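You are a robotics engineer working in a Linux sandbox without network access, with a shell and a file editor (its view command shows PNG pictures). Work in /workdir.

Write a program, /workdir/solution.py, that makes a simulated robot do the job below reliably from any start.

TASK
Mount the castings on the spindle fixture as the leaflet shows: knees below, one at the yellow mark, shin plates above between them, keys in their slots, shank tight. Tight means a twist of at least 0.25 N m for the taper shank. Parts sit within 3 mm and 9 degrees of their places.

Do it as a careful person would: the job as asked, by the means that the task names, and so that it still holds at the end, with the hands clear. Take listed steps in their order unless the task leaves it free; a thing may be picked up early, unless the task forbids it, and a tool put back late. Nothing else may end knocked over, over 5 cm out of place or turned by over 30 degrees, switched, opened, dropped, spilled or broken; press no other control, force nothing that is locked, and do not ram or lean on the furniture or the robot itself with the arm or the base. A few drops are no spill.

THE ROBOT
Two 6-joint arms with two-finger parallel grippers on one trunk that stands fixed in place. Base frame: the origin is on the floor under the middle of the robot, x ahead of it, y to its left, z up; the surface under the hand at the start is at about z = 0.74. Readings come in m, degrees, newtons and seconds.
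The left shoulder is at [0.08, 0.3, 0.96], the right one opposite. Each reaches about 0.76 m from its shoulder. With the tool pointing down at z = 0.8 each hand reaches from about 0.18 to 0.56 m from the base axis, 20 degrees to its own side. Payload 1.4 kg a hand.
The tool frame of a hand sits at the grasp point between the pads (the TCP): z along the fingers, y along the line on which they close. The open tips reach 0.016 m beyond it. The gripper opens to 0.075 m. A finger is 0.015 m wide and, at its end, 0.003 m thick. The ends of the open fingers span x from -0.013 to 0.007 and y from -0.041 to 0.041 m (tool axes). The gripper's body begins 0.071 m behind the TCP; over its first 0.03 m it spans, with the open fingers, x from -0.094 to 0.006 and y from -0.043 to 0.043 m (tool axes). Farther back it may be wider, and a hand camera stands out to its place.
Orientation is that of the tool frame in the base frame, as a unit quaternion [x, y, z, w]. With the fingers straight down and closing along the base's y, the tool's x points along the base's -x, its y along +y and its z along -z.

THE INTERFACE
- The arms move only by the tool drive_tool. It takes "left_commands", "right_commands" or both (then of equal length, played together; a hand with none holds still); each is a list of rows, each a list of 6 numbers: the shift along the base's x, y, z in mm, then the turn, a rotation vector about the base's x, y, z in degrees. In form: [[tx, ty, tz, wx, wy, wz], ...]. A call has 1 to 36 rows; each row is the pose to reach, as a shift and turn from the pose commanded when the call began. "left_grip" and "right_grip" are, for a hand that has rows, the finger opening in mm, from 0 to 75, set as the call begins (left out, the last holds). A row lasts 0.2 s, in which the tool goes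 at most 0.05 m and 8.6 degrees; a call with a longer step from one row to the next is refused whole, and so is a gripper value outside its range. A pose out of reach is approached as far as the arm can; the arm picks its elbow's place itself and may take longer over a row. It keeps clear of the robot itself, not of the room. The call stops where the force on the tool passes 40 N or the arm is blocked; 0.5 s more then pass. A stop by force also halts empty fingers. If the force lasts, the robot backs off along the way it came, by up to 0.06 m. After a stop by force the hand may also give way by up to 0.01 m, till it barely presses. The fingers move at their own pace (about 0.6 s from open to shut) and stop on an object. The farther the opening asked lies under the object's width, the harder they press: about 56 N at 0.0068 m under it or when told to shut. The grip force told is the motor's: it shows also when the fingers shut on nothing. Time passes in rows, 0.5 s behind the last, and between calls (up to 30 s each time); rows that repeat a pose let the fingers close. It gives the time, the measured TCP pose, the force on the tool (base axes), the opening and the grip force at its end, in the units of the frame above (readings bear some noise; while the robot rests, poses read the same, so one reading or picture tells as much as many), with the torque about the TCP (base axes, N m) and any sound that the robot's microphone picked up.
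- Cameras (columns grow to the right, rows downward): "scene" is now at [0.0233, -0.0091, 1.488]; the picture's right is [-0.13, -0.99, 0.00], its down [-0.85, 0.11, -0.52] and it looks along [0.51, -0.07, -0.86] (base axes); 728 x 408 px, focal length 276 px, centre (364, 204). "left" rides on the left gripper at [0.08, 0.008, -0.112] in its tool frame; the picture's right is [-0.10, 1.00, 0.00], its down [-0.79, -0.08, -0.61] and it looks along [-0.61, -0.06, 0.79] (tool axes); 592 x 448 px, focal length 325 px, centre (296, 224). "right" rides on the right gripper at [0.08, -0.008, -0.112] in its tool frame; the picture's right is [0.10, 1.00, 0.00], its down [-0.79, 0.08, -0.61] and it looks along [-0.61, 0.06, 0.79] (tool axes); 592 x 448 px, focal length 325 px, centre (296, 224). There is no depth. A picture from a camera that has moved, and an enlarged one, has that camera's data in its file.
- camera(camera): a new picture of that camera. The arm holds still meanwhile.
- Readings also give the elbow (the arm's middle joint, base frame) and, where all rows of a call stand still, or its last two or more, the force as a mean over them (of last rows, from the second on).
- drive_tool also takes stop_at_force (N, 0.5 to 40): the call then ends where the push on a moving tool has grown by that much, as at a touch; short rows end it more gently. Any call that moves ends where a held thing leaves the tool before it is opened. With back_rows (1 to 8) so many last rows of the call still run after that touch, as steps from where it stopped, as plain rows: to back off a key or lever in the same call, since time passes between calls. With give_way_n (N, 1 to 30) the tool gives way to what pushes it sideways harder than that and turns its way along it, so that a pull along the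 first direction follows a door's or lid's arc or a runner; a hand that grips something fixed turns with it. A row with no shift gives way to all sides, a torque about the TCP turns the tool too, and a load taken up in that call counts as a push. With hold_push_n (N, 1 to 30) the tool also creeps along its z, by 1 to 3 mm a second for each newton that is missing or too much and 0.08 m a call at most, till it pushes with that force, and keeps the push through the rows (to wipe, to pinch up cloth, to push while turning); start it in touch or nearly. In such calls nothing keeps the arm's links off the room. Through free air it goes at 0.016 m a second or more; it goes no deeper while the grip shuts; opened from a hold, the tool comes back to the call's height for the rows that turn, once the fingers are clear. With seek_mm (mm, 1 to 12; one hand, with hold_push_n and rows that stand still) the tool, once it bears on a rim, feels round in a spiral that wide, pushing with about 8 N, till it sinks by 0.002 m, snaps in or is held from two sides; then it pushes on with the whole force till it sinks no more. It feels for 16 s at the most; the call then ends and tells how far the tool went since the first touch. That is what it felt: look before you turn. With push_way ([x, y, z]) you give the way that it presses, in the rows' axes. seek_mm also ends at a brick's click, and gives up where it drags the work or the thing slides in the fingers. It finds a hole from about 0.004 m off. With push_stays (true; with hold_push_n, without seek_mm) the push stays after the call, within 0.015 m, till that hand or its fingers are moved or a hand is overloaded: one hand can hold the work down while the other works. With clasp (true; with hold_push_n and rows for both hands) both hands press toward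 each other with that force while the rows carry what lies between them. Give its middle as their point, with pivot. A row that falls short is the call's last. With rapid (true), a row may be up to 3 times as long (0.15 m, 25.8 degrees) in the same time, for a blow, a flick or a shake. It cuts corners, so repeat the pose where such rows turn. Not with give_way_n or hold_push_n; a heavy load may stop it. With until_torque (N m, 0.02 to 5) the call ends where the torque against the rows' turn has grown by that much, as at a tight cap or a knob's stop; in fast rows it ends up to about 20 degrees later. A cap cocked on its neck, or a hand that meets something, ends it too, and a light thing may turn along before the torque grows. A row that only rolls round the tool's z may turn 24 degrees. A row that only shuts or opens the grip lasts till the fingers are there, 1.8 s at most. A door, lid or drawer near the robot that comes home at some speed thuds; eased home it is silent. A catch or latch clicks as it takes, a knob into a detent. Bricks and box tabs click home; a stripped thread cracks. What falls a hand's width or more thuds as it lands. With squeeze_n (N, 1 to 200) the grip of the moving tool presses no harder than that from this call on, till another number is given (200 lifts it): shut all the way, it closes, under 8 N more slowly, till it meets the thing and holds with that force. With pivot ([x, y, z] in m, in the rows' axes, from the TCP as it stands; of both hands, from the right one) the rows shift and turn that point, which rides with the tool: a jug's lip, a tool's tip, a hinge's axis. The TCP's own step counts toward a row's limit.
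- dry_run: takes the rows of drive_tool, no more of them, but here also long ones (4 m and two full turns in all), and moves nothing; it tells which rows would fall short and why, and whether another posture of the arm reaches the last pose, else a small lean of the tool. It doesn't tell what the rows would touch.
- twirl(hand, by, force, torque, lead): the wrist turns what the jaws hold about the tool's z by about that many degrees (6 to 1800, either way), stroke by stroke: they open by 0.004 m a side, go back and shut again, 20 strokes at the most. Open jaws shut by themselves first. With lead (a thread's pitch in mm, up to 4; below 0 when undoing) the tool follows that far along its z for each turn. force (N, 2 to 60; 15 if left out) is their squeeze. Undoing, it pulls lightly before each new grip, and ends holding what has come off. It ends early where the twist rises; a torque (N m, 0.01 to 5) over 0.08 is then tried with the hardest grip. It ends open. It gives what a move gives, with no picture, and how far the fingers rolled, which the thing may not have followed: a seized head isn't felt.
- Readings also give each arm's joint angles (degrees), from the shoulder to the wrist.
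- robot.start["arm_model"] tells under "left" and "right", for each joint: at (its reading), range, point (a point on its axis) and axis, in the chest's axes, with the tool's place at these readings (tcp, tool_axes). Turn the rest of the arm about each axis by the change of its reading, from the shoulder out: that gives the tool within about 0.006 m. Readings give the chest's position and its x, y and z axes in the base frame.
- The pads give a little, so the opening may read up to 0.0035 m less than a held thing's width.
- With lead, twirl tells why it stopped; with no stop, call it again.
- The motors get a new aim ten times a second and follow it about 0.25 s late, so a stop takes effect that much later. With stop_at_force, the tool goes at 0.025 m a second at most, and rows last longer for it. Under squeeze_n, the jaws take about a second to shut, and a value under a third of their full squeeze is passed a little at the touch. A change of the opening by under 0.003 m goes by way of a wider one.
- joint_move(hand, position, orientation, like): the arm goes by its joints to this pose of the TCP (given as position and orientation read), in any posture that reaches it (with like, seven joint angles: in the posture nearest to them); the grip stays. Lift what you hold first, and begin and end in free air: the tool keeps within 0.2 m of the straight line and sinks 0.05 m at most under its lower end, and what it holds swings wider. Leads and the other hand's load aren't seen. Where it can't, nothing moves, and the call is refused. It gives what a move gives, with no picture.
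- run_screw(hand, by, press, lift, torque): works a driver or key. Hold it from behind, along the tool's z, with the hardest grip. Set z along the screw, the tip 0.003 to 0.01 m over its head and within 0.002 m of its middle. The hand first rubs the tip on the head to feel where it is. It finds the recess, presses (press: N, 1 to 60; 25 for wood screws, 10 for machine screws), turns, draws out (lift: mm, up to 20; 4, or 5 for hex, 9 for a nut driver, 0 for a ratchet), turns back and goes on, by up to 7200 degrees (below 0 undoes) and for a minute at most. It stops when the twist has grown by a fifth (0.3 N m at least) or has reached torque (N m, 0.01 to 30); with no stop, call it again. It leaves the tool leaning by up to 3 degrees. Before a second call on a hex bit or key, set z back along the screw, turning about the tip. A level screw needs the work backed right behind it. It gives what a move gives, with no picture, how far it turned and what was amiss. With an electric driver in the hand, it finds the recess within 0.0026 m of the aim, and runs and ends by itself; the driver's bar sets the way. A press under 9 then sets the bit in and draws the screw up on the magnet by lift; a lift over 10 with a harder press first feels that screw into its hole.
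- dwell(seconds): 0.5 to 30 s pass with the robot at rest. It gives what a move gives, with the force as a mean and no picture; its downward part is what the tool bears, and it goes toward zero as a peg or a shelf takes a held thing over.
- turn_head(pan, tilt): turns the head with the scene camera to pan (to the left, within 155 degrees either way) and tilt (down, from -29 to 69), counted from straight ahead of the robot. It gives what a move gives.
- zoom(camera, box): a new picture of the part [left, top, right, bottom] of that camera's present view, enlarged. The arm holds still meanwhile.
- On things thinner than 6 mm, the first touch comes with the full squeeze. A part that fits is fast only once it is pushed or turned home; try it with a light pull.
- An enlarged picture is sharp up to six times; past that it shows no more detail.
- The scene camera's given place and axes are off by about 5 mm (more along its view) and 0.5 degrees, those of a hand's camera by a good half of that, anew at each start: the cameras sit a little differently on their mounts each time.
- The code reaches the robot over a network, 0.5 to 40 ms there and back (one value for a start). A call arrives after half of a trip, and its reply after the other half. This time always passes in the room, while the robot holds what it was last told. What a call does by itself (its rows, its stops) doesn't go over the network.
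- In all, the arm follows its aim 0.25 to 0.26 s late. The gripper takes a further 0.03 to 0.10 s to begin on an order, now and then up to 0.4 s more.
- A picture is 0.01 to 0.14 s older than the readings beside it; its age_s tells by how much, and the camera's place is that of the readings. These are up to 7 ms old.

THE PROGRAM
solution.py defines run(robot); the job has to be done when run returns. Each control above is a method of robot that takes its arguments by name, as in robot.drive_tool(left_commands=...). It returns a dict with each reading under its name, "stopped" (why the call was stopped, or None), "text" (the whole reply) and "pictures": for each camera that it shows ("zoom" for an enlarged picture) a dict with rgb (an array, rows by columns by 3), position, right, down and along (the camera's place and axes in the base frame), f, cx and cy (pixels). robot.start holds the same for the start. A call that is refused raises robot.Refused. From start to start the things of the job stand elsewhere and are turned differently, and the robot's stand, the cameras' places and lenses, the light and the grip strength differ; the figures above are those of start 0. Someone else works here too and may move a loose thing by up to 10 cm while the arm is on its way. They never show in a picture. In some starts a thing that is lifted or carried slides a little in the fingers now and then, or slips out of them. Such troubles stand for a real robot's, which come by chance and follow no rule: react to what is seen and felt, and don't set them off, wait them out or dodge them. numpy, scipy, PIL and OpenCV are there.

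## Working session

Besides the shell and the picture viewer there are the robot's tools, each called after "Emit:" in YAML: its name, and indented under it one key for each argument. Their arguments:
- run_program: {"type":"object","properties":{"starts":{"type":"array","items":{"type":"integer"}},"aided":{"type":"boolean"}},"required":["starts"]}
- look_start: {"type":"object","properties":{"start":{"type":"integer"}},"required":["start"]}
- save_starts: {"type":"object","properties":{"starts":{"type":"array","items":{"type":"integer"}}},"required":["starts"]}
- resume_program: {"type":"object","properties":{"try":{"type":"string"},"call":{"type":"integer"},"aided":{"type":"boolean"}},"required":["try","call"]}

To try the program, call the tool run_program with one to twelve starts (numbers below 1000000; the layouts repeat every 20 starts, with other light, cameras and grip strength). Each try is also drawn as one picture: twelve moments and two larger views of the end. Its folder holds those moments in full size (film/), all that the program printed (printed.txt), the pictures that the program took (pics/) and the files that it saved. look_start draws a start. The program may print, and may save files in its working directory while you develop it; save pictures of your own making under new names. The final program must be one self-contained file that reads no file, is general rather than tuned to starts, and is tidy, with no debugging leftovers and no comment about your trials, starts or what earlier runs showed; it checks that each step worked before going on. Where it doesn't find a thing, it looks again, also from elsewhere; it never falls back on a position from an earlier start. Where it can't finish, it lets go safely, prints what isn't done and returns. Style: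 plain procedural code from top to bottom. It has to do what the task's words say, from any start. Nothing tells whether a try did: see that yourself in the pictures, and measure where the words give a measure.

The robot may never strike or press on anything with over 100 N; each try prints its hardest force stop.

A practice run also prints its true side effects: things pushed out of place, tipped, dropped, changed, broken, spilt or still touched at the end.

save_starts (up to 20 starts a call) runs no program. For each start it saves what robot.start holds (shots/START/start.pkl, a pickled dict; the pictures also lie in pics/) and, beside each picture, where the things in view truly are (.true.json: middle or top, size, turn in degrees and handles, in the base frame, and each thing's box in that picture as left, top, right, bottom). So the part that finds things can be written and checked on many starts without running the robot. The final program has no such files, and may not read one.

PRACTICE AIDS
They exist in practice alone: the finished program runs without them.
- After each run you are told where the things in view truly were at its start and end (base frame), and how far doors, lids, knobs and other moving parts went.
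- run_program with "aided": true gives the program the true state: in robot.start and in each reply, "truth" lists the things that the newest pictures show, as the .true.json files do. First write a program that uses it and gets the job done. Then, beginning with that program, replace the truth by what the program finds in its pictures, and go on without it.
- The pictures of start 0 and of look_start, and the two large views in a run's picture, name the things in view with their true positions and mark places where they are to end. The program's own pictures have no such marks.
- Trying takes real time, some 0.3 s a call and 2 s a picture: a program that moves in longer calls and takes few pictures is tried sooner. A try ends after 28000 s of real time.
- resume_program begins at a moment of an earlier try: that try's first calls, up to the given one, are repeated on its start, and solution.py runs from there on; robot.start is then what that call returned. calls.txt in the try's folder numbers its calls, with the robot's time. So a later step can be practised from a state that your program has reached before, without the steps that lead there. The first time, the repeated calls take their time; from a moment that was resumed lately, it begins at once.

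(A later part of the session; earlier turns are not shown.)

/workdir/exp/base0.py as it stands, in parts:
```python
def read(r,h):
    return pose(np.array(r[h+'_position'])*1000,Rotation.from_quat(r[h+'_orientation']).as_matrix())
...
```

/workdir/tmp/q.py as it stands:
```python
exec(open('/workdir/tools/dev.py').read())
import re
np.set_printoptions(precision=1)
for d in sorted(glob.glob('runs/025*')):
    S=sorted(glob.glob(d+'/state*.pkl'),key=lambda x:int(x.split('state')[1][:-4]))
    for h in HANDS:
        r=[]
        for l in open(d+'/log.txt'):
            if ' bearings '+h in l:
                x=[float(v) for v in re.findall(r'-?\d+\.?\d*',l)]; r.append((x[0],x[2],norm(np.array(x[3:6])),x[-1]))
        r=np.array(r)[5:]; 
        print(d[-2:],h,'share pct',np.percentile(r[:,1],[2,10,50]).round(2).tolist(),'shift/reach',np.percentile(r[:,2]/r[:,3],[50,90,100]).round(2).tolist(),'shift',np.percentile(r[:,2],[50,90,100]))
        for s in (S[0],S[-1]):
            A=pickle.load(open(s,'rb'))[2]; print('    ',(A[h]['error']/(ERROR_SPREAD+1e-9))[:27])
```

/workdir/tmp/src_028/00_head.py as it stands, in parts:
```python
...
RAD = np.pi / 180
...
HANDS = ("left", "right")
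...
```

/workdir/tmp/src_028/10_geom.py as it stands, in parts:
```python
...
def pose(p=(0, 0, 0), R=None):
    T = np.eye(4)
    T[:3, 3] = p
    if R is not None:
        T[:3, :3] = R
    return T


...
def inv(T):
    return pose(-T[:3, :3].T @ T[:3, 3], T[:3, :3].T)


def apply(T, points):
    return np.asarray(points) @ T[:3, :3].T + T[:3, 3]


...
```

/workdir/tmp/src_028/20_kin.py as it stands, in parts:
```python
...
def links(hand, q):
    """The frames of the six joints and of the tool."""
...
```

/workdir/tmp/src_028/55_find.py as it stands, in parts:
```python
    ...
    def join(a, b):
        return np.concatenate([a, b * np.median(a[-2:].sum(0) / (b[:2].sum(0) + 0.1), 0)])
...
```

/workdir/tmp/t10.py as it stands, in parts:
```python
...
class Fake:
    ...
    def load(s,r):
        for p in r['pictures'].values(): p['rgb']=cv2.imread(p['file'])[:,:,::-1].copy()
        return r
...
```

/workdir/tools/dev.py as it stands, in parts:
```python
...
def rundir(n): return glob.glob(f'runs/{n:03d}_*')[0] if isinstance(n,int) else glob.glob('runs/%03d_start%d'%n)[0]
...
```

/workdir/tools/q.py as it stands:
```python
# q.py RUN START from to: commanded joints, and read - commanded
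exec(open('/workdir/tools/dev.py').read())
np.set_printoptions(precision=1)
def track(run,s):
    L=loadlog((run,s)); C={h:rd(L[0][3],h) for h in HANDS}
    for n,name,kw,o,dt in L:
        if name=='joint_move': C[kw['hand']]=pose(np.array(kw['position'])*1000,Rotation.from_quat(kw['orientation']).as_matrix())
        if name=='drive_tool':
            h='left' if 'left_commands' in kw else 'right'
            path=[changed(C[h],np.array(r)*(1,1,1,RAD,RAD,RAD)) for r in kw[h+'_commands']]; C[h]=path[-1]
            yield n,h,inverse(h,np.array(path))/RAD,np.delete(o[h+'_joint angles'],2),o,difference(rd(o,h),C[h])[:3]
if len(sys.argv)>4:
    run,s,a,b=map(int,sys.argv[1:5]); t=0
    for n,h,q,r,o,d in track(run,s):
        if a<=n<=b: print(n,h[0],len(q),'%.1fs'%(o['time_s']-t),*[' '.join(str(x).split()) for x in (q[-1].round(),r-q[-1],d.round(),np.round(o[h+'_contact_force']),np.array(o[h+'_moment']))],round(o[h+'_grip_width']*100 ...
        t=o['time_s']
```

```bash
cd /workdir && cat > tmp/t15.py <<'E'
import sys; sys.argv=sys.argv[:1]
exec(open('/workdir/tools/q.py').read())
rows=[]
for run,s in [(28,s) for s in (61,64,66,69,73,75,77,68)]+[(26,s) for s in (40,42,43,45,47,53,55,56)]:
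    st=sorted(glob.glob(rundir((run,s))+'/state*.pkl'),key=os.path.getmtime)[-1]; A=pickle.load(open(st,'rb'))[2]
    print(run,s,[' '.join(str(A[h]['error'][:6]/RAD).split()) for h in HANDS])
    for n,h,q,r,o,d in track(run,s):
        if q[-1,3]>70:
            qt=r*RAD+A[h]['error'][:6]; F=links(h,qt); c=apply(inv(F[2]@pose((-60,0,245)))@F[-1],(84,0,-117))
            rows.append((run,s,n,h[0],qt[2:]/RAD,(r-q[-1])[3:],c,o['stopped'] is not None,round(o[h+'_grip_width']*1000)))
pickle.dump(rows,open('tmp/rows.pkl','wb'))
last=None
for x in rows:
    if abs(x[5][0])>3 and (x[1]!=69 or x[2]<600) and (x[1]!=55 or x[2]<400): print(*[' '.join(str(y).split()) for y in x])
E
timeout 250 python3 tmp/t15.py
```

```text
28 61 ['[-0.3 0.2 -0.3 2.7 0.2 -2.5]', '[-0.2 -0.1 0.5 -0.6 -2.4 -0.3]']
28 64 ['[ 0.1 1.2 -0.5 2. 0. -0.2]', '[ 0.4 0. -0.4 0.3 0.6 2.7]']
28 66 ['[-0.7 1.5 -0.7 0.4 -0.6 2. ]', '[-0.4 1. -0.3 2.3 -2.3 -0.1]']
28 69 ['[-0.4 1.6 -1. -0.3 -0.5 -1. ]', '[ 0.6 0.1 -0.5 6.3 -0.3 3.2]']
28 73 ['[ 0.1 1. 0.1 -4.2 2.3 -1.6]', '[ 0.3 -0.2 -0.2 -2.4 -1.1 -3.6]']
28 75 ['[ 0. 0.6 -0.5 2.7 2. 0.2]', '[ 1. 0.7 -0.8 2.8 2.3 0. ]']
28 77 ['[-0.9 1.1 -1.1 0.8 -1. 2.2]', '[ 0.2 0.7 0.3 -1.1 -0.1 2. ]']
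28 68 ['[-0.3 0.2 -0. 1.9 0.8 -2.2]', '[-0. -0.1 0.1 -2.7 -0.7 0.4]']
26 40 ['[-0.4 1.1 -0.8 2.2 -2.1 -1.8]', '[-0.6 0.4 0.1 -0.5 -1.5 0.4]']
26 42 ['[ 0.7 0.9 -0.3 0.9 3.5 -2.3]', '[-0.4 0.7 -0.1 0.9 -2.9 -0.7]']
26 43 ['[ 0.3 0.7 -0.8 -1.3 -0.5 -1.5]', '[-0.2 0.6 -0.4 0.8 1. 0.3]']
26 45 ['[-0.1 1.1 0.1 -0.5 2. -4.4]', '[ 0.4 0.3 0. 0.5 0.4 -0.3]']
26 47 ['[ 0.9 0.5 -0.7 2.3 0.2 -2.2]', '[-0.2 0.5 0.1 -0.6 2. 2.5]']
26 53 ['[ 0.9 0.1 0.4 -4. 2.3 -1.6]', '[-0.6 0.5 -0.9 -1.8 -1.1 -4.1]']
26 55 ['[ 0.2 1.5 -0.8 2.9 1.8 -0. ]', '[ 0.4 1. -1.4 2.7 2.8 0.5]']
26 56 ['[ 0.2 1. 0.1 2.1 0.5 -2.4]', '[-0.7 0.3 -0.7 1. -1.2 -0.6]']
28 61 558 l [ 27.5 84. 52.5 -71.1] [-6. -2.3 5.3] [190.1 66.1 -21.9] True 56
28 69 223 r [ 33.7 81. 105.8 83.4] [-5.3 -0.1 -0.1] [156.4 109. 9.8] False 65
28 69 574 r [ 39.4 81.2 54.7 -79.6] [-6.1 -0.4 3.7] [188.4 -74.2 5.6] False 39
28 69 580 r [ 36.2 80.2 53.9 -72.6] [-13.4 -1.3 4.8] [189.6 -69.6 -6.3] True 54
28 69 587 r [ 39.3 80.5 45.1 -88.2] [-7.2 0. 0.5] [197.2 -55.7 28.7] False 68
28 69 588 r [ 41.4 80.3 45.9 -82.8] [-9.5 -0.2 5.6] [197.7 -56.8 17.3] True 68
28 69 591 r [ 40.7 80.4 46.2 -81.2] [-13.2 0.3 11.9] [197.7 -57.1 13.4] True 70
28 69 594 r [ 40.3 80.3 46.3 -80.9] [-13.3 1.1 13. ] [197.6 -57.2 13.1] True 72
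28 69 597 r [ 14.3 87.7 45.3 -58.3] [ 7.4 -0.9 22.8] [188.2 -42.6 -59.9] True 67
28 75 297 l [ 35.4 86.9 100.8 -100.9] [-3.1 0.1 -0. ] [ 97.5 132.7 29.6] False 64
26 40 10 l [ 22.5 86.2 67. -57. ] [-4.3 0.4 0.2] [165.6 79.4 -59.1] False 75
26 40 658 r [ 20.7 91.7 115.2 70.9] [ 4.3 1.3 -1.9] [168.9 88.4 -46.8] False 54
26 42 10 l [ 20.7 85.7 72.5 -57.1] [-3.5 0. -0.3] [158.1 87.6 -57.9] False 75
26 42 352 l [ 74.6 53.6 37.9 -63.3] [-27.4 2.8 35.1] [190.7 31.3 69. ] False 75
26 42 380 l [ 75.1 51.7 37.8 -63.3] [-27.4 3.1 34.6] [188.4 31. 75.3] False 75
26 42 381 r [ 71. 71.7 60.5 -53.7] [-35.4 10.5 20.1] [183. -65.5 -19.4] False 75
26 42 407 r [ 57.9 61.2 70. -39.2] [-28.5 15.2 22.8] [177.5 -59.1 -15.7] False 18
26 42 409 r [ 59. 59.6 69.8 -39.1] [-28.7 15.1 23.1] [178.1 -58.7 -10.8] False 18
26 42 410 r [ 59.6 59. 69.8 -39.1] [-29. 15. 23.2] [178.2 -58.7 -8.9] False 18
26 42 413 r [ 65.4 53.9 68.5 -38.7] [-31.7 14.7 22.9] [179.4 -56.4 7.1] False 18
26 42 414 r [ 65.4 53.7 68.3 -38.8] [-31.9 14.8 23. ] [179.5 -56.3 8. ] False 18
26 42 415 r [ 66.9 52.1 68.2 -38.7] [-32.9 14.8 23.2] [179.4 -56. 12.9] False 18
26 42 416 r [ 71.1 47.8 68.2 -38.7] [-35.5 14.8 23.2] [177.9 -56. 26.4] False 18
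26 42 417 r [ 73.2 45.4 67.6 -38.6] [-36.6 14.2 23.3] [177.1 -55. 34. ] False 18
26 42 418 r [ 74.7 43.7 67.7 -38.6] [-37.7 14.3 23.3] [175.9 -55.2 39.2] False 18
26 42 419 r [ 79. 38.3 67.7 -38.7] [-40.4 14.3 23.3] [171.4 -55.3 55.7] False 18
26 42 420 r [ 79.4 37.5 67.6 -38.7] [-40.5 14.2 23.3] [170.7 -55.2 58.2] False 18
26 42 421 r [ 79.2 37.9 67.3 -38.6] [-40.6 14.7 23.2] [171.3 -54.6 57.1] False 18
26 42 422 r [ 78.8 37.5 67.2 -38.7] [-41.8 14.5 22.9] [170.9 -54.7 58.5] False 32
26 42 423 r [ 71.8 46.3 67. -38.7] [-36.8 14.1 22.9] [178. -54.4 31.8] False 32
26 42 498 l [ 105.2 53.7 34.9 -102.7] [-23.2 -7.1 30. ] [148.4 31. 143.7] False 75
26 42 512 l [ 80.1 52.2 38.1 -61.8] [-24.9 3.6 35.1] [189.8 30.7 70.5] False 75
26 42 560 r [ 55.1 58.6 39.4 -62.1] [-36.4 6.8 35.3] [195.7 -33.7 49.2] False 75
26 42 562 r [ 70.9 44. 38. -61. ] [-45.1 6.8 35. ] [178.5 -30. 95.4] False 75
26 42 563 r [ 69.5 45.1 38. -60.9] [-44.7 6.7 35.4] [180.3 -30. 91.7] False 75
26 42 564 r [ 69. 45.3 38. -61.1] [-44.5 6.4 35.5] [180.5 -30.1 91.5] False 75
26 42 565 r [ 68.6 45.5 38. -61.3] [-44.3 6.4 35.3] [180.7 -30.2 91.3] False 58
26 42 566 r [ 59.6 55.3 38.2 -61.8] [-38.4 6.4 35.4] [193.3 -31. 60.2] False 58
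26 42 630 l [ 74.6 53.4 38.2 -63.2] [-26.5 3.4 34.3] [190.4 31.8 69.4] False 75
26 42 631 r [ 90.7 59.7 49.3 -61. ] [-22.6 7.1 19.5] [190.5 -52.7 39.4] False 75
26 42 698 r [ 43. 67.9 59.3 -56.4] [-27.3 10.8 28.8] [185. -66.5 -1.4] False 39
26 42 702 r [ 24.4 83.4 122.4 58.8] [10. 7.5 28. ] [180.7 66.1 -46. ] False 53
26 42 707 r [ 44.3 69.1 41. -72.1] [-31.2 4.7 33. ] [199.3 -42.6 33.9] False 68
26 42 708 r [ 47.3 67.9 41. -71.7] [-32.7 4.7 32.9] [198.7 -42.5 37.2] False 68
26 42 709 r [ 46.4 68.6 41.1 -72.2] [-32. 4.8 32.4] [198.9 -42.9 35.8] False 39
26 42 710 r [ 65. 49.1 45.2 -56.9] [-39.9 7.3 29.7] [185.3 -41.3 67.9] False 38
26 42 711 r [ 81.9 28.8 53.9 -37.6] [-43.6 11.2 25.4] [165.9 -34. 91.2] False 38
26 42 722 r [ 46.2 68.2 41.4 -71.6] [-32.3 5.2 33.2] [198.6 -43.3 35.8] False 68
26 42 723 r [ 45.8 68.7 41.2 -72. ] [-31.8 5. 32.8] [198.9 -43. 35. ] False 40
26 42 724 r [ 65.7 47.7 44.7 -56.4] [-41.2 6.8 30.2] [184.2 -39.9 71.7] False 40
26 42 725 r [ 82.4 27.2 53.8 -36.9] [-45.1 11.1 26.1] [163.8 -32.9 94.7] False 40
26 42 736 r [ 47.2 67.4 41.1 -71.7] [-33. 4.9 33.1] [198.3 -42.7 38.9] False 69
26 42 737 r [ 45.7 68.6 41.1 -71.6] [-31.8 4.9 33.2] [199.1 -42.6 34.5] False 38
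26 42 738 r [ 65.5 47.8 44.5 -56.4] [-39.7 7.2 30.9] [184.4 -39.5 71.5] False 38
26 42 750 r [ 46.6 67.9 41. -71.6] [-32.5 4.8 33.2] [198.7 -42.4 37. ] False 68
26 42 751 r [ 46.9 67.6 41. -71.6] [-32.8 4.8 33.2] [198.5 -42.4 38. ] False 40
26 42 752 r [ 65.2 48.2 44.6 -56.7] [-39.2 7.3 30.6] [184.6 -40. 70.7] False 40
26 42 764 r [ 47.2 67.3 41.4 -71.3] [-33. 5.2 33.5] [198.1 -43.1 38.3] False 68
26 42 765 r [ 45.6 68.6 41.4 -72. ] [-32.1 5.4 33.3] [198.7 -43.5 35.3] False 68
26 42 766 r [ 46. 68.9 40.8 -72. ] [-31.8 4.8 33.3] [199.3 -42.2 34.4] False 39
26 42 767 r [ 65.6 48.3 44.3 -56.7] [-39.4 7.3 31. ] [184.9 -39.4 70.5] False 39
26 42 779 r [ 46.2 68.4 41.1 -72. ] [-32.2 5.1 33.2] [198.8 -42.8 36.1] False 68
26 42 780 r [ 46.6 68.2 40.7 -71.9] [-32.4 4.7 33.3] [199. -41.9 36.7] False 39
26 42 781 r [ 64.9 48.9 44.1 -57.3] [-38.8 7.1 30.4] [185.4 -39.5 69.9] False 39
26 42 793 r [ 46.6 67.8 41.1 -71.7] [-32.8 5.1 33.5] [198.5 -42.7 37.5] False 68
26 42 794 r [ 46.6 68.3 40.6 -72.4] [-32.3 4.6 32.8] [199. -41.9 37.4] False 38
26 42 795 r [ 65.3 48.5 44.1 -57.3] [-39.1 7.1 30.4] [184.9 -39.5 71.2] False 38
26 42 807 r [ 47.1 67.5 40.8 -71.7] [-33. 4.8 33.5] [198.5 -42. 38.6] False 68
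26 42 808 r [ 46.3 68.4 40.8 -71.9] [-32.1 4.8 33.3] [199.1 -42.1 36. ] False 39
26 42 809 r [ 65.2 48.6 44.1 -57. ] [-39. 7.1 30.7] [185.2 -39.3 70.3] False 39
26 42 821 r [ 47.2 67.4 40.8 -71.7] [-33.1 4.8 33.6] [198.5 -42. 39. ] False 68
26 42 822 r [ 45.6 69.3 40.8 -73. ] [-31.2 4.8 32.3] [199.3 -42.6 35.2] False 38
26 42 823 r [ 65.2 48.7 44.3 -57.4] [-38.8 7.3 30.3] [185. -40. 70.6] False 38
26 42 835 r [ 48.1 66.8 40.8 -71.7] [-33.7 4.8 33.5] [198.1 -42. 41.1] False 68
26 42 836 r [ 46.5 68.3 40.8 -72.1] [-32.2 4.8 33.1] [198.9 -42.2 36.7] False 39
26 42 837 r [ 65.3 48.5 44.2 -57.1] [-39. 7.2 30.6] [185. -39.5 70.7] False 39
26 42 849 r [ 47.2 67.5 40.9 -71.8] [-32.9 4.9 33.4] [198.4 -42.3 38.8] False 68
26 42 850 r [ 46.5 68.4 40.8 -72.4] [-32. 4.8 32.8] [198.9 -42.3 37. ] False 38
26 42 851 r [ 65.8 48.2 43.2 -58.4] [-39.2 6.2 29.3] [184.3 -38.6 74.7] False 38
26 42 852 r [ 72.6 40.1 45.4 -51.8] [-41.2 7.2 27.6] [176.4 -37. 86.4] False 38
26 42 853 r [ 72.5 40.2 46.8 -50.6] [-41.1 8.6 28.8] [176.8 -38.3 83.2] False 68
26 42 855 r [ 63. 50.3 46.2 -51.1] [-35.7 8.7 29.4] [188.7 -37.7 52.1] False 68
26 42 856 l [ 74.8 52.6 38.4 -62.5] [-25.9 3.1 33.7] [189.7 31.8 70.5] False 75
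26 42 857 r [ 90.3 59.9 48.9 -61. ] [-20.5 6.4 19. ] [191. -51.9 38.9] False 75
26 45 618 r [93.5 59.8 90.5 -0.6] [-15.9 1.2 4.8] [170.9 -1.8 -48.7] False 75
26 45 628 r [ 81. 76.6 123.8 106.5] [-18.8 0.1 39.4] [169.9 74.6 77.6] False 75
26 45 631 r [104.1 53.3 109.9 59.1] [-32. 7.2 29.7] [165.8 86.5 41.3] False 75
26 45 667 r [92.3 60.9 90.9 -0.8] [-15.6 1.7 5.2] [169.9 -2.6 -52. ] False 65
26 45 694 r [67.1 64.5 91. 3. ] [-23. 8.2 22.1] [166.4 5.8 -62.4] False 68
26 45 696 r [ 62.1 78.5 69.3 -84.3] [-29.9 -0.2 24.2] [ 164.4 -101.7 20.4] False 68
26 45 697 r [ 62.1 78.8 69.3 -84.2] [-29.6 -0.2 24.3] [ 164.5 -101.7 19.4] False 39
26 45 698 r [ 66. 73.4 69.9 -73.7] [-32. 0.5 23.5] [166. -98.4 12. ] False 39
26 45 699 r [ 71.3 65.9 72.1 -57.4] [-34.3 2.8 23.7] [168.8 -87.5 -0.1] False 39
26 45 700 r [ 75. 60.1 75.5 -42.2] [-35.1 4.8 22.9] [171.5 -70.9 -10.8] False 39
26 45 701 r [ 77.4 56.2 80. -27.1] [-34.5 6.5 22.2] [173.6 -48.9 -21. ] False 39
26 45 702 r [ 79.1 53.6 85.1 -12.3] [-33.6 7.6 21.7] [175.2 -23. -26.3] False 39
26 45 703 r [79.7 52.8 90.8 2.8] [-32. 8.4 21.9] [175.6 5.5 -27.4] False 39
26 45 704 r [78.2 54.7 96. 17.5] [-29.4 8.5 22. ] [174.2 33.1 -26.4] False 39
26 45 705 r [ 75.9 58.2 100.9 32.7] [-25.9 7.8 22.7] [171.9 58.5 -20.3] False 39
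26 45 706 r [ 73.3 62.5 105.1 47.9] [-23. 6.7 23.3] [169.4 78.8 -8.8] False 39
26 45 707 r [ 68.9 69.1 108.2 64. ] [-19. 5. 24.4] [166.4 93.9 3.3] False 39
26 45 708 r [ 63.9 76.4 109.8 79.8] [-15.4 2.8 24.8] [163.8 101.9 16.1] False 39
26 45 709 r [ 62.2 78.8 110.2 84.5] [-14.4 2.2 24.3] [163.5 102.6 19.6] False 39
26 45 710 r [ 62.2 79.2 110. 85. ] [-14. 2. 24.8] [163.1 103. 19.5] False 68
26 45 712 r [ 62.1 78.7 69.4 -84.4] [-29.6 -0.1 24.1] [ 164.3 -101.9 20. ] False 68
26 45 713 r [ 62.5 78.5 69.2 -84.4] [-29.8 -0.3 24.1] [ 164.5 -101.5 20.7] False 39
26 45 714 r [ 66.2 73.3 69.8 -74.1] [-32.1 0.4 23.1] [166. -98.5 13.2] False 39
26 45 715 r [ 71.4 65.8 72. -57.9] [-34.4 2.7 23.3] [168.7 -87.9 1.2] False 39
26 45 716 r [ 74.7 60.5 75.7 -42.4] [-34.7 5. 22.7] [171.1 -71.5 -11.9] False 39
26 45 717 r [ 77.3 56.3 80.2 -26.9] [-34.4 6.7 22.4] [173.5 -48.7 -21.6] False 39
26 45 718 r [ 79.3 53.5 85.2 -12.1] [-33.6 7.7 21.9] [175.2 -22.7 -26.1] False 39
26 45 719 r [79.6 53. 90.6 2.8] [-31.7 8.2 21.9] [175.4 5.7 -28. ] False 39
26 45 720 r [78.3 54.7 95.8 17.3] [-29.3 8.3 21.8] [174.2 32.8 -26.6] False 39
26 45 721 r [ 76.7 57.4 100.7 32.4] [-26.7 7.6 22.4] [172.1 58.2 -18.4] False 39
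26 45 722 r [ 73.2 62.7 104.7 47.8] [-22.8 6.3 23.2] [168.9 79.2 -9.8] False 39
26 45 723 r [ 69. 69. 107.8 63.7] [-19.1 4.6 24.1] [166. 94.2 2.7] False 39
26 45 724 r [ 64.4 76. 109.6 79.7] [-15.7 2.6 24.7] [163.4 102.1 16.9] False 39
26 45 725 r [ 62.7 78.5 109.8 84.9] [-14.7 1.8 24.7] [162.5 103.3 21.2] False 39
26 45 726 r [ 63.1 78.3 109.7 85. ] [-14.9 1.7 24.8] [162.2 103.5 22. ] False 68
26 45 728 r [ 62.9 77.7 69.2 -84.1] [-30.5 -0.3 24.4] [ 164.4 -101.5 22.3] False 68
26 45 729 r [ 62.3 78.6 69.2 -84.6] [-29.6 -0.3 23.9] [ 164.5 -101.6 20.8] False 40
26 45 730 r [ 66.3 73.2 69.8 -74.2] [-31.3 0.3 23. ] [166. -98.5 13.7] False 40
26 45 731 r [ 71.3 65.9 71.8 -58.2] [-33.3 2.3 23. ] [168.9 -88. 1.6] False 40
26 45 732 r [ 74.9 60.1 75.3 -42.6] [-33.9 4.3 22.6] [171.5 -71.3 -10.1] False 40
26 45 733 r [ 78.3 55.2 79.9 -27. ] [-34.2 6. 22.5] [174.1 -48.6 -18. ] False 40
26 45 734 r [ 79.6 53. 85.2 -12.1] [-32.8 7.3 22. ] [175.4 -22.7 -24.6] False 40
26 45 735 r [79.9 52.4 90.7 2.7] [-30.9 7.8 21.9] [175.7 5.4 -26.2] False 40
26 45 736 r [78.8 54. 96.1 17.5] [-28.6 8. 22.1] [174.6 33. -24.2] False 40
26 45 737 r [ 76.7 57.2 101.1 32.6] [-25.6 7.4 22.7] [172.4 58.1 -17.4] False 40
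26 45 738 r [ 73.3 62.4 104.9 47.7] [-21.9 5.9 23.2] [169.3 78.8 -8.9] False 40
26 45 739 r [ 69. 68.9 107.9 64. ] [-18.2 4.1 24.5] [166. 94.3 3.7] False 40
26 45 740 r [ 64.5 75.8 109.5 79.7] [-15.1 1.9 24.8] [163.1 102.3 17.5] False 40
26 45 741 r [ 62.5 78.5 110.2 84.7] [-14. 1.6 24.6] [163.3 102.6 20.9] False 40
26 45 742 r [ 62.5 78.5 110.2 84.7] [-14. 1.6 24.6] [163.3 102.6 20.9] False 68
26 45 744 r [ 62.8 78. 69.3 -84.3] [-30.2 -0.2 24.2] [ 164.2 -101.7 21.9] False 68
26 45 745 r [ 62.7 78.3 69.3 -84.4] [-29.9 -0.2 24.1] [ 164.3 -101.7 21.2] False 39
26 45 746 r [ 67.1 72.4 69.9 -73.7] [-32. 0.4 23.5] [165.8 -98.4 14.9] False 39
26 45 747 r [ 71.3 65.9 71.8 -58.2] [-33.2 2.3 23. ] [168.9 -88. 1.6] False 39
26 45 748 r [ 75.2 59.9 75.3 -42.5] [-34. 4.3 22.7] [171.6 -71.2 -9.7] False 39
26 45 749 r [ 77.9 55.7 80.1 -27. ] [-33.6 6.2 22.5] [173.8 -48.8 -19.6] False 39
26 45 750 r [ 79.3 53.3 85.3 -11.9] [-32.4 7.4 22.2] [175.3 -22.3 -25.6] False 39
26 45 751 r [79.9 52.5 90.6 2.6] [-30.8 7.7 21.8] [175.7 5.2 -26.5] False 39
26 45 752 r [78.2 54.7 96. 17.5] [-27.9 7.9 22.1] [174.2 33.1 -26.4] False 39
26 45 753 r [ 76.7 57.3 100.8 32.4] [-25.4 7.1 22.5] [172.2 58.1 -18.1] False 39
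26 45 754 r [ 73.5 62.3 104.8 47.8] [-21.9 5.8 23.3] [169.1 79.1 -8.5] False 39
26 45 755 r [ 69.2 68.7 107.8 63.6] [-18.3 4. 24.1] [166. 94.1 3.4] False 38
26 45 756 r [ 64.5 75.9 109.7 79.7] [-15. 2.1 24.8] [163.5 102. 17.3] False 38
26 45 757 r [ 62.5 78.6 109.9 85.3] [-13.8 1.3 25.2] [162.6 103.2 21.9] False 38
26 45 758 r [ 62.5 78.6 109.9 85.3] [-13.8 1.3 25.2] [162.6 103.2 21.9] False 68
26 45 760 r [ 63.3 77.5 69.6 -84.2] [-30.6 0.1 24.3] [ 163.5 -102.1 23. ] False 68
26 45 761 r [ 63.1 77.9 69.2 -84.4] [-30.2 -0.3 24.1] [ 164.3 -101.5 22.4] False 39
26 45 762 r [ 66.8 72.7 69.8 -73.8] [-31.6 0.3 23.4] [166. -98.3 14.3] False 39
26 45 763 r [ 71.9 65.3 72.1 -57.5] [-33.7 2.6 23.7] [168.8 -87.6 1.9] False 39
26 45 764 r [ 75.5 59.7 75.4 -42.5] [-34.2 4.4 22.7] [171.5 -71.3 -9.1] False 39
26 45 765 r [ 77.4 56.2 80.1 -27.2] [-33.1 6.2 22.3] [173.5 -49.2 -20.9] False 39
26 45 766 r [ 79.5 53.2 85.3 -11.9] [-32.4 7.4 22.2] [175.3 -22.3 -25.3] False 39
26 45 767 r [80.2 52.2 90.7 2.6] [-31. 7.8 21.8] [175.8 5.1 -25.6] False 39
26 45 768 r [78.7 54.3 96.1 17.5] [-28.2 8. 22.1] [174.4 33. -25.1] False 39
26 45 769 r [ 77.3 56.8 101.1 32.4] [-25.9 7.4 22.5] [172.6 57.8 -16.4] False 39
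26 45 770 r [ 73.8 62. 105.2 47.9] [-22.2 6.2 23.4] [169.6 78.7 -7.2] False 39
26 45 771 r [ 70. 68. 108.2 63.3] [-18.9 4.4 23.8] [166.7 93.2 5.1] False 39
26 45 772 r [ 64.9 75.4 109.9 79.5] [-15.4 2.3 24.6] [163.8 101.6 18.3] False 39
26 45 773 r [ 62.9 78.2 110.1 85. ] [-14.1 1.5 24.9] [162.9 102.8 22.4] False 39
26 45 774 r [ 62.4 78.6 110.3 85.3] [-13.7 1.7 25.2] [163.3 102.6 22. ] False 68
26 45 776 r [ 63.4 77.1 69.5 -84. ] [-31. -0. 24.5] [ 163.6 -101.9 23.7] False 68
26 45 777 r [ 63.3 77.8 69.4 -84.5] [-30.3 -0.1 24. ] [ 163.9 -101.9 22.8] False 39
26 45 778 r [ 67.2 72.2 70. -73.5] [-32.1 0.5 23.7] [165.7 -98.4 15. ] False 39
26 45 779 r [ 72.1 65. 71.9 -57.6] [-34. 2.4 23.6] [169. -87.4 3.1] False 38
26 45 780 r [ 76.2 58.8 75.7 -41.9] [-35. 4.7 23.3] [171.6 -70.7 -7.5] False 39
26 45 781 r [ 78.5 54.9 80.2 -26.9] [-34.3 6.3 22.6] [174. -48.7 -17.3] False 39
26 45 782 r [ 79.8 52.8 85.4 -12.1] [-32.8 7.5 22. ] [175.5 -22.9 -24. ] False 39
26 45 783 r [80.5 51.8 90.8 2.7] [-31.3 7.9 21.9] [176. 5.3 -24.3] False 39
26 45 784 r [79.2 53.6 96.1 17.4] [-28.8 8. 22. ] [174.8 32.8 -23.1] False 39
26 45 785 r [ 77.4 56.6 101. 32.4] [-26. 7.3 22.5] [172.6 57.9 -15.8] False 39
< truncated lines 191-316 >
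....9 34.6] False 40
26 47 738 r [ 47.1 73.3 140.2 79.4] [-51.6 13.1 -66.3] [200.4 42.7 35.6] False 68
26 47 747 r [100.4 7.9 105.7 13.6] [-70.5 -28.6 -59. ] [141. 15.6 111.3] False 38
26 47 748 r [ 94.6 15.3 117.4 25.4] [-77.5 -20.1 -68.9] [149.2 26. 107.5] False 39
26 47 749 r [ 91.1 19.9 120.9 30.2] [-77.8 -16.7 -71.5] [154.8 29.9 102.8] False 39
26 47 750 r [ 91.2 19.8 120.8 30. ] [-77.9 -16.8 -71.7] [154.8 29.7 102.8] False 68
26 47 752 r [ 83.2 30.1 120.9 30.3] [-68.3 -16.7 -67. ] [170.5 30. 73.9] False 68
26 47 758 r [96.3 59.9 91.4 0.4] [-35.6 -27.8 -78. ] [170.9 -0.4 -48.8] False 75
26 53 324 r [ 52.7 35.1 44.8 -50.4] [-37. -44.4 -48.4] [169.5 -34.6 99.4] False 44
26 53 325 r [91. 61.3 89.6 1.6] [ -79.4 -31. -133.4] [169.6 3.9 -53. ] False 44
26 53 332 r [136.6 -14.6 60.2 -21.4] [-110. -34.9 -28. ] [ 80. -16.1 165.5] False 75
26 53 335 r [ 99.3 42.3 115.8 52.5] [-73.9 -10.3 -13.9] [167.1 69.9 67.9] False 75
26 53 344 r [128.6 9. 112. 30.6] [-76.7 1.2 -6.6] [131.3 41.9 125.2] False 75
26 53 347 r [144.9 -13.4 59. -22.5] [-108. -34.7 -24.7] [ 82.2 -16.7 165.1] False 75
26 53 350 r [90.6 62.2 89.4 1.8] [ -79.5 -31.4 -133.5] [168.7 4.5 -55.6] False 75
26 53 368 r [ 40.6 33.6 45.8 -54.5] [-110.1 -75.7 -190.6] [162.6 -40.4 110.5] True 44
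26 53 369 r [ 55.9 36.4 45.2 -54.1] [-107.9 -78.9 -190.4] [168.4 -38.9 102.1] False 44
26 53 370 r [92.3 62.1 88.2 2.6] [-40.1 29.9 84.2] [168.6 7.3 -55.3] False 44
26 53 377 r [126.5 20.6 53. -45.4] [-121.6 -59.9 -203.3] [143.2 -43.2 125.9] False 75
26 53 380 r [ 94.5 64.1 133.2 99.9] [-66.1 88.7 243.7] [166.9 58.1 105.6] False 75
26 53 383 r [ 72.4 74.8 67.8 -92.5] [ -22.2 -61.4 -196.4] [160.5 -99.8 49.5] False 75
26 53 386 r [92.8 60.7 88. 2.1] [-39.6 31.9 83.7] [170. 6.3 -51.2] False 75
26 53 419 r [100.8 41. 49.5 -33.4] [-116.8 -61.4 -189.3] [183.8 -21.6 48.7] False 75
26 53 440 r [ 57.7 49.1 47.5 -66.3] [ -92.4 -43.9 -242.2] [176.9 -53.2 85.3] False 34
26 53 442 r [ 65.9 36.4 47.9 -64.7] [-102.7 -42.3 -240.1] [155.6 -52.9 119. ] False 34
26 53 443 r [ 66.7 35.6 47.9 -64.7] [-103.6 -41.9 -238.5] [153.9 -52.9 121.2] False 34
26 53 444 r [ 67. 35.2 48.3 -64.7] [-104. -41.6 -237.7] [152.9 -53.7 122. ] False 34
26 53 445 r [ 67.3 35.1 48.5 -64.9] [-104.7 -41.6 -237.3] [152.3 -54.2 122.4] False 34
26 53 446 r [ 67.8 34.5 48.2 -65. ] [-105.3 -41.9 -237.4] [151. -53.7 124.4] False 18
26 53 447 r [ 66.3 41.8 47.7 -65.4] [-100.2 -41.8 -236.5] [165.5 -53. 105.3] False 18
26 53 449 r [ 85.6 32.2 65.4 -23. ] [-117.2 -45.4 -178.9] [174.1 -25. 55.5] False 18
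26 53 451 r [ 85.8 29.3 66.1 -24.5] [-119.7 -42.7 -179.1] [170.3 -28.6 65.7] False 18
26 53 452 r [ 84.6 30.3 66.8 -24.9] [-119.2 -40.7 -178.4] [171.1 -30.2 62.8] False 18
26 53 455 r [ 84.7 30.2 66.1 -25.3] [-118.9 -42.8 -179.3] [171. -30.1 63.9] False 18
26 53 456 r [ 84.1 30.2 65.9 -25.4] [-119.2 -42.5 -178.9] [171. -30.1 64.1] False 18
26 53 457 r [ 84. 30.3 66.3 -25.7] [-120.1 -41.3 -177.8] [170.9 -31.1 64. ] False 18
26 53 458 r [ 85.6 28.4 66.2 -25.7] [-121. -42. -178.4] [168.7 -31. 69.7] False 18
26 53 459 r [ 86.1 27.8 66.1 -25.8] [-121.2 -42.1 -178.9] [168. -31. 71.6] False 18
26 53 460 r [ 89.9 22.2 65.8 -25.7] [-125.7 -42.3 -179. ] [160.3 -30.5 87.7] False 18
26 53 461 r [ 89.8 22.6 66.4 -25.5] [-122.8 -42.8 -180.7] [160.9 -30.8 86.1] False 18
26 53 462 r [ 92. 19.5 65.7 -25.5] [-128. -42.5 -178.9] [156.1 -30. 95. ] False 18
26 53 463 r [ 93.7 16.8 65.5 -25.5] [-130.2 -42.7 -179. ] [151.5 -29.8 102.3] False 18
26 53 464 r [ 95.3 13.9 65.4 -25.5] [-132.5 -42.7 -179.1] [146.1 -29.7 109.9] False 18
26 53 465 r [ 94.7 14.8 65.1 -25.7] [-132. -43.7 -178.8] [147.7 -29.7 108. ] False 18
26 53 466 r [ 94.7 14. 65. -26. ] [-131.2 -44.4 -180. ] [146. -30.1 110.4] False 32
26 53 467 r [ 89.7 21.6 65. -26. ] [-126.2 -43.8 -179.5] [159.3 -30.1 90.1] False 32
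26 53 471 r [91.3 60.6 89.3 1.6] [-38.5 32.6 83.5] [170.2 4.1 -50.9] False 32
26 53 485 r [ 76.7 48.1 41.7 -51.2] [-107. -73.3 -203.5] [188.4 -29.6 61.5] False 75
26 53 501 r [121.9 -8.3 132.4 46.5] [-157.8 64. 230.1] [ 62.2 35.2 184. ] False 35
26 53 503 r [122. -17. 134.3 46.4] [-164.4 68.3 -129.1] [ 33.5 31.8 192.3] False 35
26 53 504 r [120.2 -15.3 135.1 45.7] [-162.7 68.9 -128.1] [ 40.3 29.7 191.2] False 35
26 53 505 r [119.9 -14.6 135.4 44.6] [-161.1 69.7 -128.7] [ 44.6 27.9 190. ] False 35
26 53 506 r [119.9 -14.4 135.5 44.7] [-160.9 70.3 -129. ] [ 45.1 27.9 190. ] False 35
26 53 507 r [119.1 -5.3 135.5 44.7] [-154.9 70.3 -129.2] [ 74.6 27.9 180.5] False 35
26 53 509 r [91.5 62. 88.7 0.2] [-39. 31.3 83.6] [169. 1.5 -55.1] False 35
26 53 525 r [125.2 15.3 72.2 -9.3] [-140.7 -33.3 -166.7] [155.4 -4.7 89.5] False 75
26 53 538 r [91.2 61.8 88.6 1.8] [-38.9 31.4 83.9] [169. 5.2 -54.5] False 75
26 53 545 r [ 82. 75. 36.3 -83.3] [ -76.5 -89.8 -230.6] [202.5 -35.6 38.9] False 75
26 53 560 r [92.7 60.4 87.8 2. ] [-40.2 31.9 84.3] [170.2 6.3 -50.4] False 75
26 53 574 l [ 44.4 77.6 83.6 -27.6] [ 3.5 0.8 -0.4] [150.9 53.4 -83.1] False 34
26 53 575 r [ 87.3 52. 40.3 -53.8] [-100.6 -86.2 -198.7] [192. -29.3 54.2] False 75
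26 53 590 r [82.8 21.8 91. 7.5] [-132.4 -3.5 -160.6] [163.7 15.8 67.7] False 75
26 53 592 r [91.9 11.7 92.3 6.1] [-139.2 -1.1 -160.7] [149.7 11.6 95.5] False 75
26 53 593 r [89.6 13.4 93.1 4.6] [-137. 0.1 -160.6] [152.8 7.5 90.9] False 75
26 53 594 r [89.2 12.7 93.7 4.2] [-138.8 1.2 -159.9] [151.7 6.1 92.8] False 75
26 53 595 r [89.2 12.7 93.7 4.2] [-138.8 1. -159.7] [151.7 6.1 92.8] False 75
26 53 596 r [89. 12.8 93.8 3.8] [-138.7 1.1 -160.1] [151.9 5.1 92.4] False 58
26 53 597 r [82. 22.5 93.8 3.8] [-132.3 1.3 -159.8] [165.3 5.1 65.5] False 58
26 53 598 r [ 64. 29.1 113.9 25.3] [-122.6 52.7 198.6] [169.8 30. 67.2] False 58
26 53 600 r [ 65. 27.4 114.2 24.2] [-121.5 52.6 197.7] [168.3 27.6 71.1] False 58
26 53 601 r [ 64.4 27.9 115. 24.1] [-118.2 52.4 197.6] [169.1 26.5 69.8] False 58
26 53 604 r [ 67.6 24.4 115.3 22.4] [-123. 51.3 198.2] [165.3 23. 78.1] False 58
26 53 605 r [ 67.8 24.1 115. 22.1] [-123.7 50.4 198. ] [165. 22.7 78.6] False 58
26 53 606 r [ 67.9 23.9 114.7 21.9] [-124. 49.7 197.7] [164.8 22.7 78.8] False 58
26 53 607 r [ 69.5 21.3 113.9 21.6] [-125.4 48.8 197.1] [161. 23. 85.6] False 58
26 53 608 r [ 71.1 18.5 114.1 21.7] [-126.8 48.9 196.8] [156.6 23. 93.5] False 58
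26 53 609 r [ 73.6 16. 114. 21.7] [-131.8 49.2 198.2] [152.4 23.1 100.2] False 58
26 53 610 r [ 75.1 16.7 113. 21.5] [-130.5 48. 197.7] [153.6 23.9 97.7] False 72
26 53 611 r [ 68.7 25.8 112.6 21.5] [-123.2 47.6 197.6] [167.1 24.3 72.1] False 72
26 53 617 r [92. 62.5 89.8 0.6] [-38.6 31. 83.6] [168.5 1.5 -56.5] False 72
26 53 633 r [126.4 18. 53.5 -45.8] [-123.3 -58.7 -203.2] [136.8 -44.5 132.4] False 75
26 53 636 r [ 94.3 60.4 123.9 88.9] [-65.6 72.7 222.6] [163.2 78.6 90. ] False 75
26 53 639 r [ 77.8 68. 67.6 -81.9] [ -36. -61. -199.] [162.3 -98.4 46.2] False 75
26 53 642 r [92.8 60.9 87.8 1.9] [-39. 31.8 82.9] [169.8 6.1 -51.8] False 75
26 53 659 r [ 62.5 75.4 36.8 -71.4] [ -74.2 -96.7 -211.4] [204.5 -33.3 11.2] False 75
26 53 680 r [ 67.3 70.5 37.4 -68.8] [ -79.1 -94.5 -208.3] [202.8 -33.4 22.8] False 75
26 53 697 r [91.9 62.4 87.9 1.1] [-39.7 30.4 84.9] [168.5 4.2 -56.3] False 75
26 53 704 r [53. 41.8 81.1 -9.5] [ -83.9 -37.4 -155.1] [178.1 -13.3 9.8] False 75
26 53 706 r [ 56.3 35.1 80.7 -15.2] [ -87.1 -39.2 -152.1] [174.7 -25.2 33.8] False 75
26 53 707 r [ 56.7 34. 81.7 -16.6] [ -91. -36.1 -152.5] [173.3 -29.1 37.6] False 75
26 53 708 r [ 56.4 33.4 81.8 -17.2] [ -91.6 -35.7 -153. ] [172.6 -30.5 39.8] False 75
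26 53 709 r [ 56.8 33.7 81.9 -17.3] [ -89.8 -35.9 -153.2] [172.8 -30.8 38.9] False 75
26 53 710 r [ 56. 34.6 81.6 -17.4] [ -88.9 -36.2 -153.3] [173.4 -30.7 36.4] False 57
26 53 711 r [ 51.9 41.7 81.4 -17.5] [ -85.7 -36.2 -153.4] [176.6 -30.7 14.8] False 57
26 53 712 r [ 68.3 56.4 72.6 -32.3] [ -77.4 -40. -186.7] [177.7 -50.6 -11.7] False 57
26 53 714 r [ 70. 53.3 73.3 -32.6] [ -79.8 -38.1 -185.3] [177.5 -52. -2.1] False 57
26 53 715 r [ 71. 52.1 73.6 -32.6] [ -80. -38.4 -185.2] [177.3 -52.3 1.4] False 57
26 53 718 r [ 70.1 53.2 71.5 -38.3] [ -76.5 -44. -185.4] [177. -59.7 7. ] False 57
26 53 719 r [ 69.2 54. 71.2 -39.1] [ -76.5 -43.5 -186.1] [177. -60.6 5.9] False 57
26 53 720 r [ 70.5 52.6 71.5 -38.8] [ -78.5 -42.2 -186.1] [176.7 -60.5 9.6] False 57
26 53 721 r [ 71.6 51.4 71.3 -38.7] [ -79.2 -42.5 -186.2] [176.7 -60.1 13.3] False 57
26 53 722 r [ 71.3 51.4 71.3 -38.6] [ -77.1 -44.1 -187. ] [176.7 -59.9 13.2] False 57
26 53 723 r [ 71.7 51. 71.1 -38.9] [ -78.8 -43.4 -186.5] [176.6 -60.1 15. ] False 57
26 53 724 r [ 70.9 51.7 71.3 -38.7] [ -76.3 -44.3 -187.2] [176.7 -60.1 12.4] False 57
26 53 725 r [ 71.5 50.9 70.9 -38.7] [ -78.9 -43.6 -186.4] [176.9 -59.6 15.1] False 57
26 53 726 r [ 71.5 51.2 71.4 -38.9] [ -76.4 -44.4 -187.5] [176.4 -60.5 14.1] False 57
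26 53 727 r [ 68.7 54.4 71.1 -38.9] [ -76.2 -43.5 -186.4] [177.2 -60.1 4.5] False 57
26 53 728 r [ 67.9 55.5 71.7 -39. ] [ -75.3 -42.1 -186. ] [176.7 -61.1 0.8] False 57
26 53 731 r [ 69.6 52.9 70. -40.3] [ -77.9 -45.9 -186.2] [177.4 -61. 11.9] False 57
26 53 732 r [ 70.3 52.5 69.3 -40.4] [ -78.8 -46.9 -185.5] [177.9 -60.2 13.7] False 57
26 53 733 r [ 69.7 53. 69.1 -40.4] [ -78.7 -47.2 -185.1] [178.1 -60. 12.3] False 57
26 53 734 r [ 71.6 51.2 69.1 -40.4] [ -79.7 -47.5 -185. ] [177.7 -60. 17.9] False 57
26 53 735 r [ 71.6 51. 69.1 -40.6] [ -79.5 -47.7 -185.3] [177.5 -60.3 18.8] False 57
26 53 736 r [ 73.7 48.6 69.1 -40.6] [ -81.4 -47.7 -185.3] [176.6 -60.3 26.2] False 57
26 53 737 r [ 74.3 48. 69.1 -40.6] [ -81.8 -47.7 -185.2] [176.3 -60.3 28.1] False 57
26 53 740 r [ 73.8 48.6 69.1 -40.7] [ -81.2 -48. -184.9] [176.5 -60.5 26.4] False 57
26 53 741 r [ 73.8 48.6 69.1 -40.7] [ -80.8 -48.2 -185. ] [176.5 -60.5 26.4] False 70
26 53 742 r [ 66.1 56.8 68.9 -40.9] [ -74.7 -48.1 -184.9] [178.6 -60.5 1.3] False 70
26 53 746 r [ 65.3 78.5 47.5 -74.9] [ -63.3 -75.5 -216.8] [196.6 -57.9 6.1] False 74
26 53 750 r [114.2 22. 44.4 -45.6] [-130.6 -64.3 -201.8] [148.1 -28.8 127.7] False 74
26 53 753 r [114.4 38.3 140. 66. ] [-115.5 79.6 244.9] [161.9 37.3 121. ] False 74
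26 53 756 r [140.5 -5.1 79.8 -2.4] [-159.3 -7.8 -170.5] [116.3 3.4 134.4] False 74
26 53 761 r [ 58.1 69.2 36.7 -85.7] [ -76. -94.4 -228.2] [195.7 -36.8 64.2] False 74
26 53 764 r [130.5 2.2 52.3 -29.8] [-150.4 -49.5 -191.1] [116.7 -20.3 147.6] False 74
26 53 771 r [89.5 62.6 88.7 2. ] [-38.2 31.4 84.4] [168.3 5.5 -56.8] False 74
26 53 778 r [126.4 20.7 52.9 -46.3] [-121.4 -59.6 -202.7] [142.4 -44.2 127. ] False 74
26 53 781 r [ 94.5 64. 133.2 99. ] [-67. 88.5 243.5] [167.8 58.3 104.2] False 74
26 53 784 r [107.3 46.5 93.2 18.9] [-87.6 5.4 182.2] [174.4 38.6 -1.3] False 74
26 53 787 r [89.9 62. 88. 1.9] [-39.5 31. 84.4] [168.8 5.9 -55.1] False 74
26 53 798 r [113.1 31.1 50.6 -53.6] [-111.9 -60.9 -212.4] [156.6 -48.4 112.8] False 74
26 53 801 r [102.1 64.1 133.1 89.1] [-75.9 82.1 243.8] [178.5 59.7 84.5] False 74
26 53 804 r [ 68.1 72.5 67.5 -76.8] [ -40.9 -58.3 -208.5] [168.2 -96.3 22.5] False 74
26 53 807 r [90.6 61.2 88.3 2.1] [-38.8 32.2 84.1] [169.6 6.1 -52.7] False 74
26 53 837 r [ 54.5 72.7 46.4 -74.5] [ -68.9 -76.5 -222.6] [196.1 -55.4 25.4] False 74
26 53 839 r [ 62.8 73.9 56. -81.4] [ -50.8 -71.9 -214.8] [183.6 -77.4 33.2] False 74
26 53 842 r [102.6 51.6 132.2 80.5] [-92.2 73.7 244. ] [166.2 60.3 104.8] False 74
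26 53 845 r [138.3 2.6 81.3 -3.1] [-143.2 -9.5 -175.8] [133.2 0.6 117.9] False 74
26 53 850 r [ 90. 57.7 123.1 82.8] [-74.5 65.7 228. ] [164.7 79.4 85.2] False 74
26 53 853 r [ 69.9 75.8 55.7 -89.8] [ -41.8 -78. -211.4] [181.2 -78. 45.5] False 74
26 53 858 r [ 97.4 52.4 121.8 77.2] [-84.6 57.3 231.6] [161.3 80. 88.5] False 74
26 53 861 r [138.5 -2.9 70.4 -14.7] [-146.9 -36.4 -175.5] [116.9 -14.1 137.5] False 74
26 53 864 r [90.7 61.2 88.7 2.6] [-38.7 32.1 84.1] [169.5 6.9 -52.7] False 74
26 53 875 r [117.4 15.9 55. -41. ] [-127.6 -48.3 -206.6] [137.4 -40.6 129.9] False 74
26 53 878 r [108.6 49.1 116.7 56.7] [-86.9 54.3 206.9] [171.6 73.3 55.7] False 74
26 53 881 r [ 58.7 73.6 67.5 -79.5] [ -39.7 -58.1 -213.4] [167.4 -97.5 25.1] False 74
26 53 884 r [90.1 61.7 88.2 2.1] [-38.3 32.2 84. ] [169.1 6.2 -54.2] False 74
26 53 911 r [122. 22. 39.6 -57.4] [-128.7 -70.8 -215.2] [134.5 -30.8 149. ] False 74
26 53 914 r [122.3 32.7 126.6 58. ] [-107.3 71. 216.9] [153.4 57.7 113.5] False 74
26 53 917 r [ 67.5 73.9 67.6 -77.4] [ -39.7 -58.3 -209.2] [168.3 -96.8 19.6] False 74
26 53 920 r [90.8 61.3 88.5 2.3] [-38.4 32.6 84. ] [169.5 6.4 -53. ] False 74
26 53 950 r [ 53.7 73.1 46.6 -74.4] [ -68.6 -76.3 -222.7] [196.1 -55.8 23.7] False 74
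26 53 954 r [101.4 50.8 132.4 79.2] [-93.3 74.1 242.4] [166.4 59.5 104.8] False 74
26 53 957 r [136.5 2.3 81.3 -3.2] [-143.6 -9.2 -176.1] [132.6 0.3 118.6] False 74
26 53 962 r [ 59.2 78.3 47.1 -92.6] [ -49.3 -89.5 -219.3] [191.8 -60.2 45.8] False 74
26 53 965 r [123.7 15. 40.2 -53.2] [-134.3 -78.7 -205.1] [121.6 -28.6 158. ] False 74
26 53 968 r [113.9 39.2 47.9 -65.2] [ -97. -78.2 -206.7] [160.6 -53.2 112.2] False 74
26 53 971 r [ 84.1 63.3 123.3 90.1] [-70.6 64.6 237.2] [165.6 79.8 83.6] False 74
26 53 974 r [129.1 22.3 91.4 10.5] [-118. -5.1 -164.2] [163.4 22.1 66.9] False 74
26 53 977 r [136.7 -6. 81.9 -2.9] [-149.1 0.3 176.4] [114.1 0.5 136.5] False 74
26 53 980 r [ 65.4 74.6 47. -97.3] [ -59.3 -83.1 -237. ] [185.2 -59.3 68. ] False 74
26 53 983 r [108. 52.6 132. 83. ] [-84.9 81.4 235.5] [164.9 61.3 106.5] False 74
26 53 986 r [90.6 61.5 87.8 2.3] [-39.6 32. 85. ] [169.2 7. -53.6] False 74
26 53 1021 r [122.6 21.4 39.7 -57.2] [-129.3 -70.7 -214.9] [133.2 -30.9 150. ] False 74
26 53 1024 r [122.4 32.3 126.7 58. ] [-107.8 71.1 216.9] [152.7 57.5 114.6] False 74
26 53 1027 r [ 68. 73.6 67.6 -76.9] [ -39.9 -58.3 -208.6] [168.4 -96.5 19.4] False 74
26 53 1030 r [90.7 61.4 88.4 2.3] [-38.5 32.3 84.1] [169.4 6.4 -53.3] False 74
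26 53 1060 r [ 54.9 72.8 46.7 -74.2] [ -69. -76.1 -222.6] [195.9 -55.9 24.3] False 74
26 53 1062 r [ 61. 74.8 56.4 -81. ] [ -49.8 -71.5 -214.9] [183.7 -78.1 29.3] False 74
26 53 1065 r [102.5 50.6 132. 79.4] [-93.3 73.5 242.6] [165.5 60.4 105.5] False 74
26 53 1068 r [137.5 2.3 81.2 -3.2] [-143.6 -9.3 -176.3] [132.6 0.4 118.6] False 74
26 53 1071 r [ 60.9 68.6 56.4 -79. ] [ -55.5 -71.7 -214.7] [180.7 -77.5 44.7] False 74
26 53 1074 r [ 89.7 60.8 133. 88.8] [-79.1 82.1 243.2] [173.6 59.9 94. ] False 74
26 53 1077 r [130.9 9.1 66.4 -21.7] [-136.2 -30.5 -190.7] [139.2 -23.7 117.6] False 74
26 53 1082 r [ 85. 62.9 123.9 89.4] [-70.9 65.7 236.7] [166.5 78.7 83.7] False 74
26 53 1085 r [127.1 24.2 99.9 23.3] [-116.4 10. 202.7] [161. 41.3 71.6] False 74
26 53 1088 r [136.9 -5.9 81.9 -3.5] [-149. 0.3 176.3] [114.3 -0.9 136.4] False 74
26 53 1091 r [ 65.6 74.2 47.2 -97. ] [ -59.6 -83. -236.4] [184.7 -59.8 68.6] False 74
26 53 1094 r [107.6 52.5 132.4 82.9] [-85. 81.9 235.6] [165.2 60.5 106.9] False 74
26 53 1097 r [90.6 61.4 87.7 2.3] [-39.8 32. 85.1] [169.3 7. -53.3] False 74
26 56 10 l [ 28.3 84.5 69.2 -58.2] [-5.9 0.2 0.6] [164.5 84.2 -51.9] False 75
```

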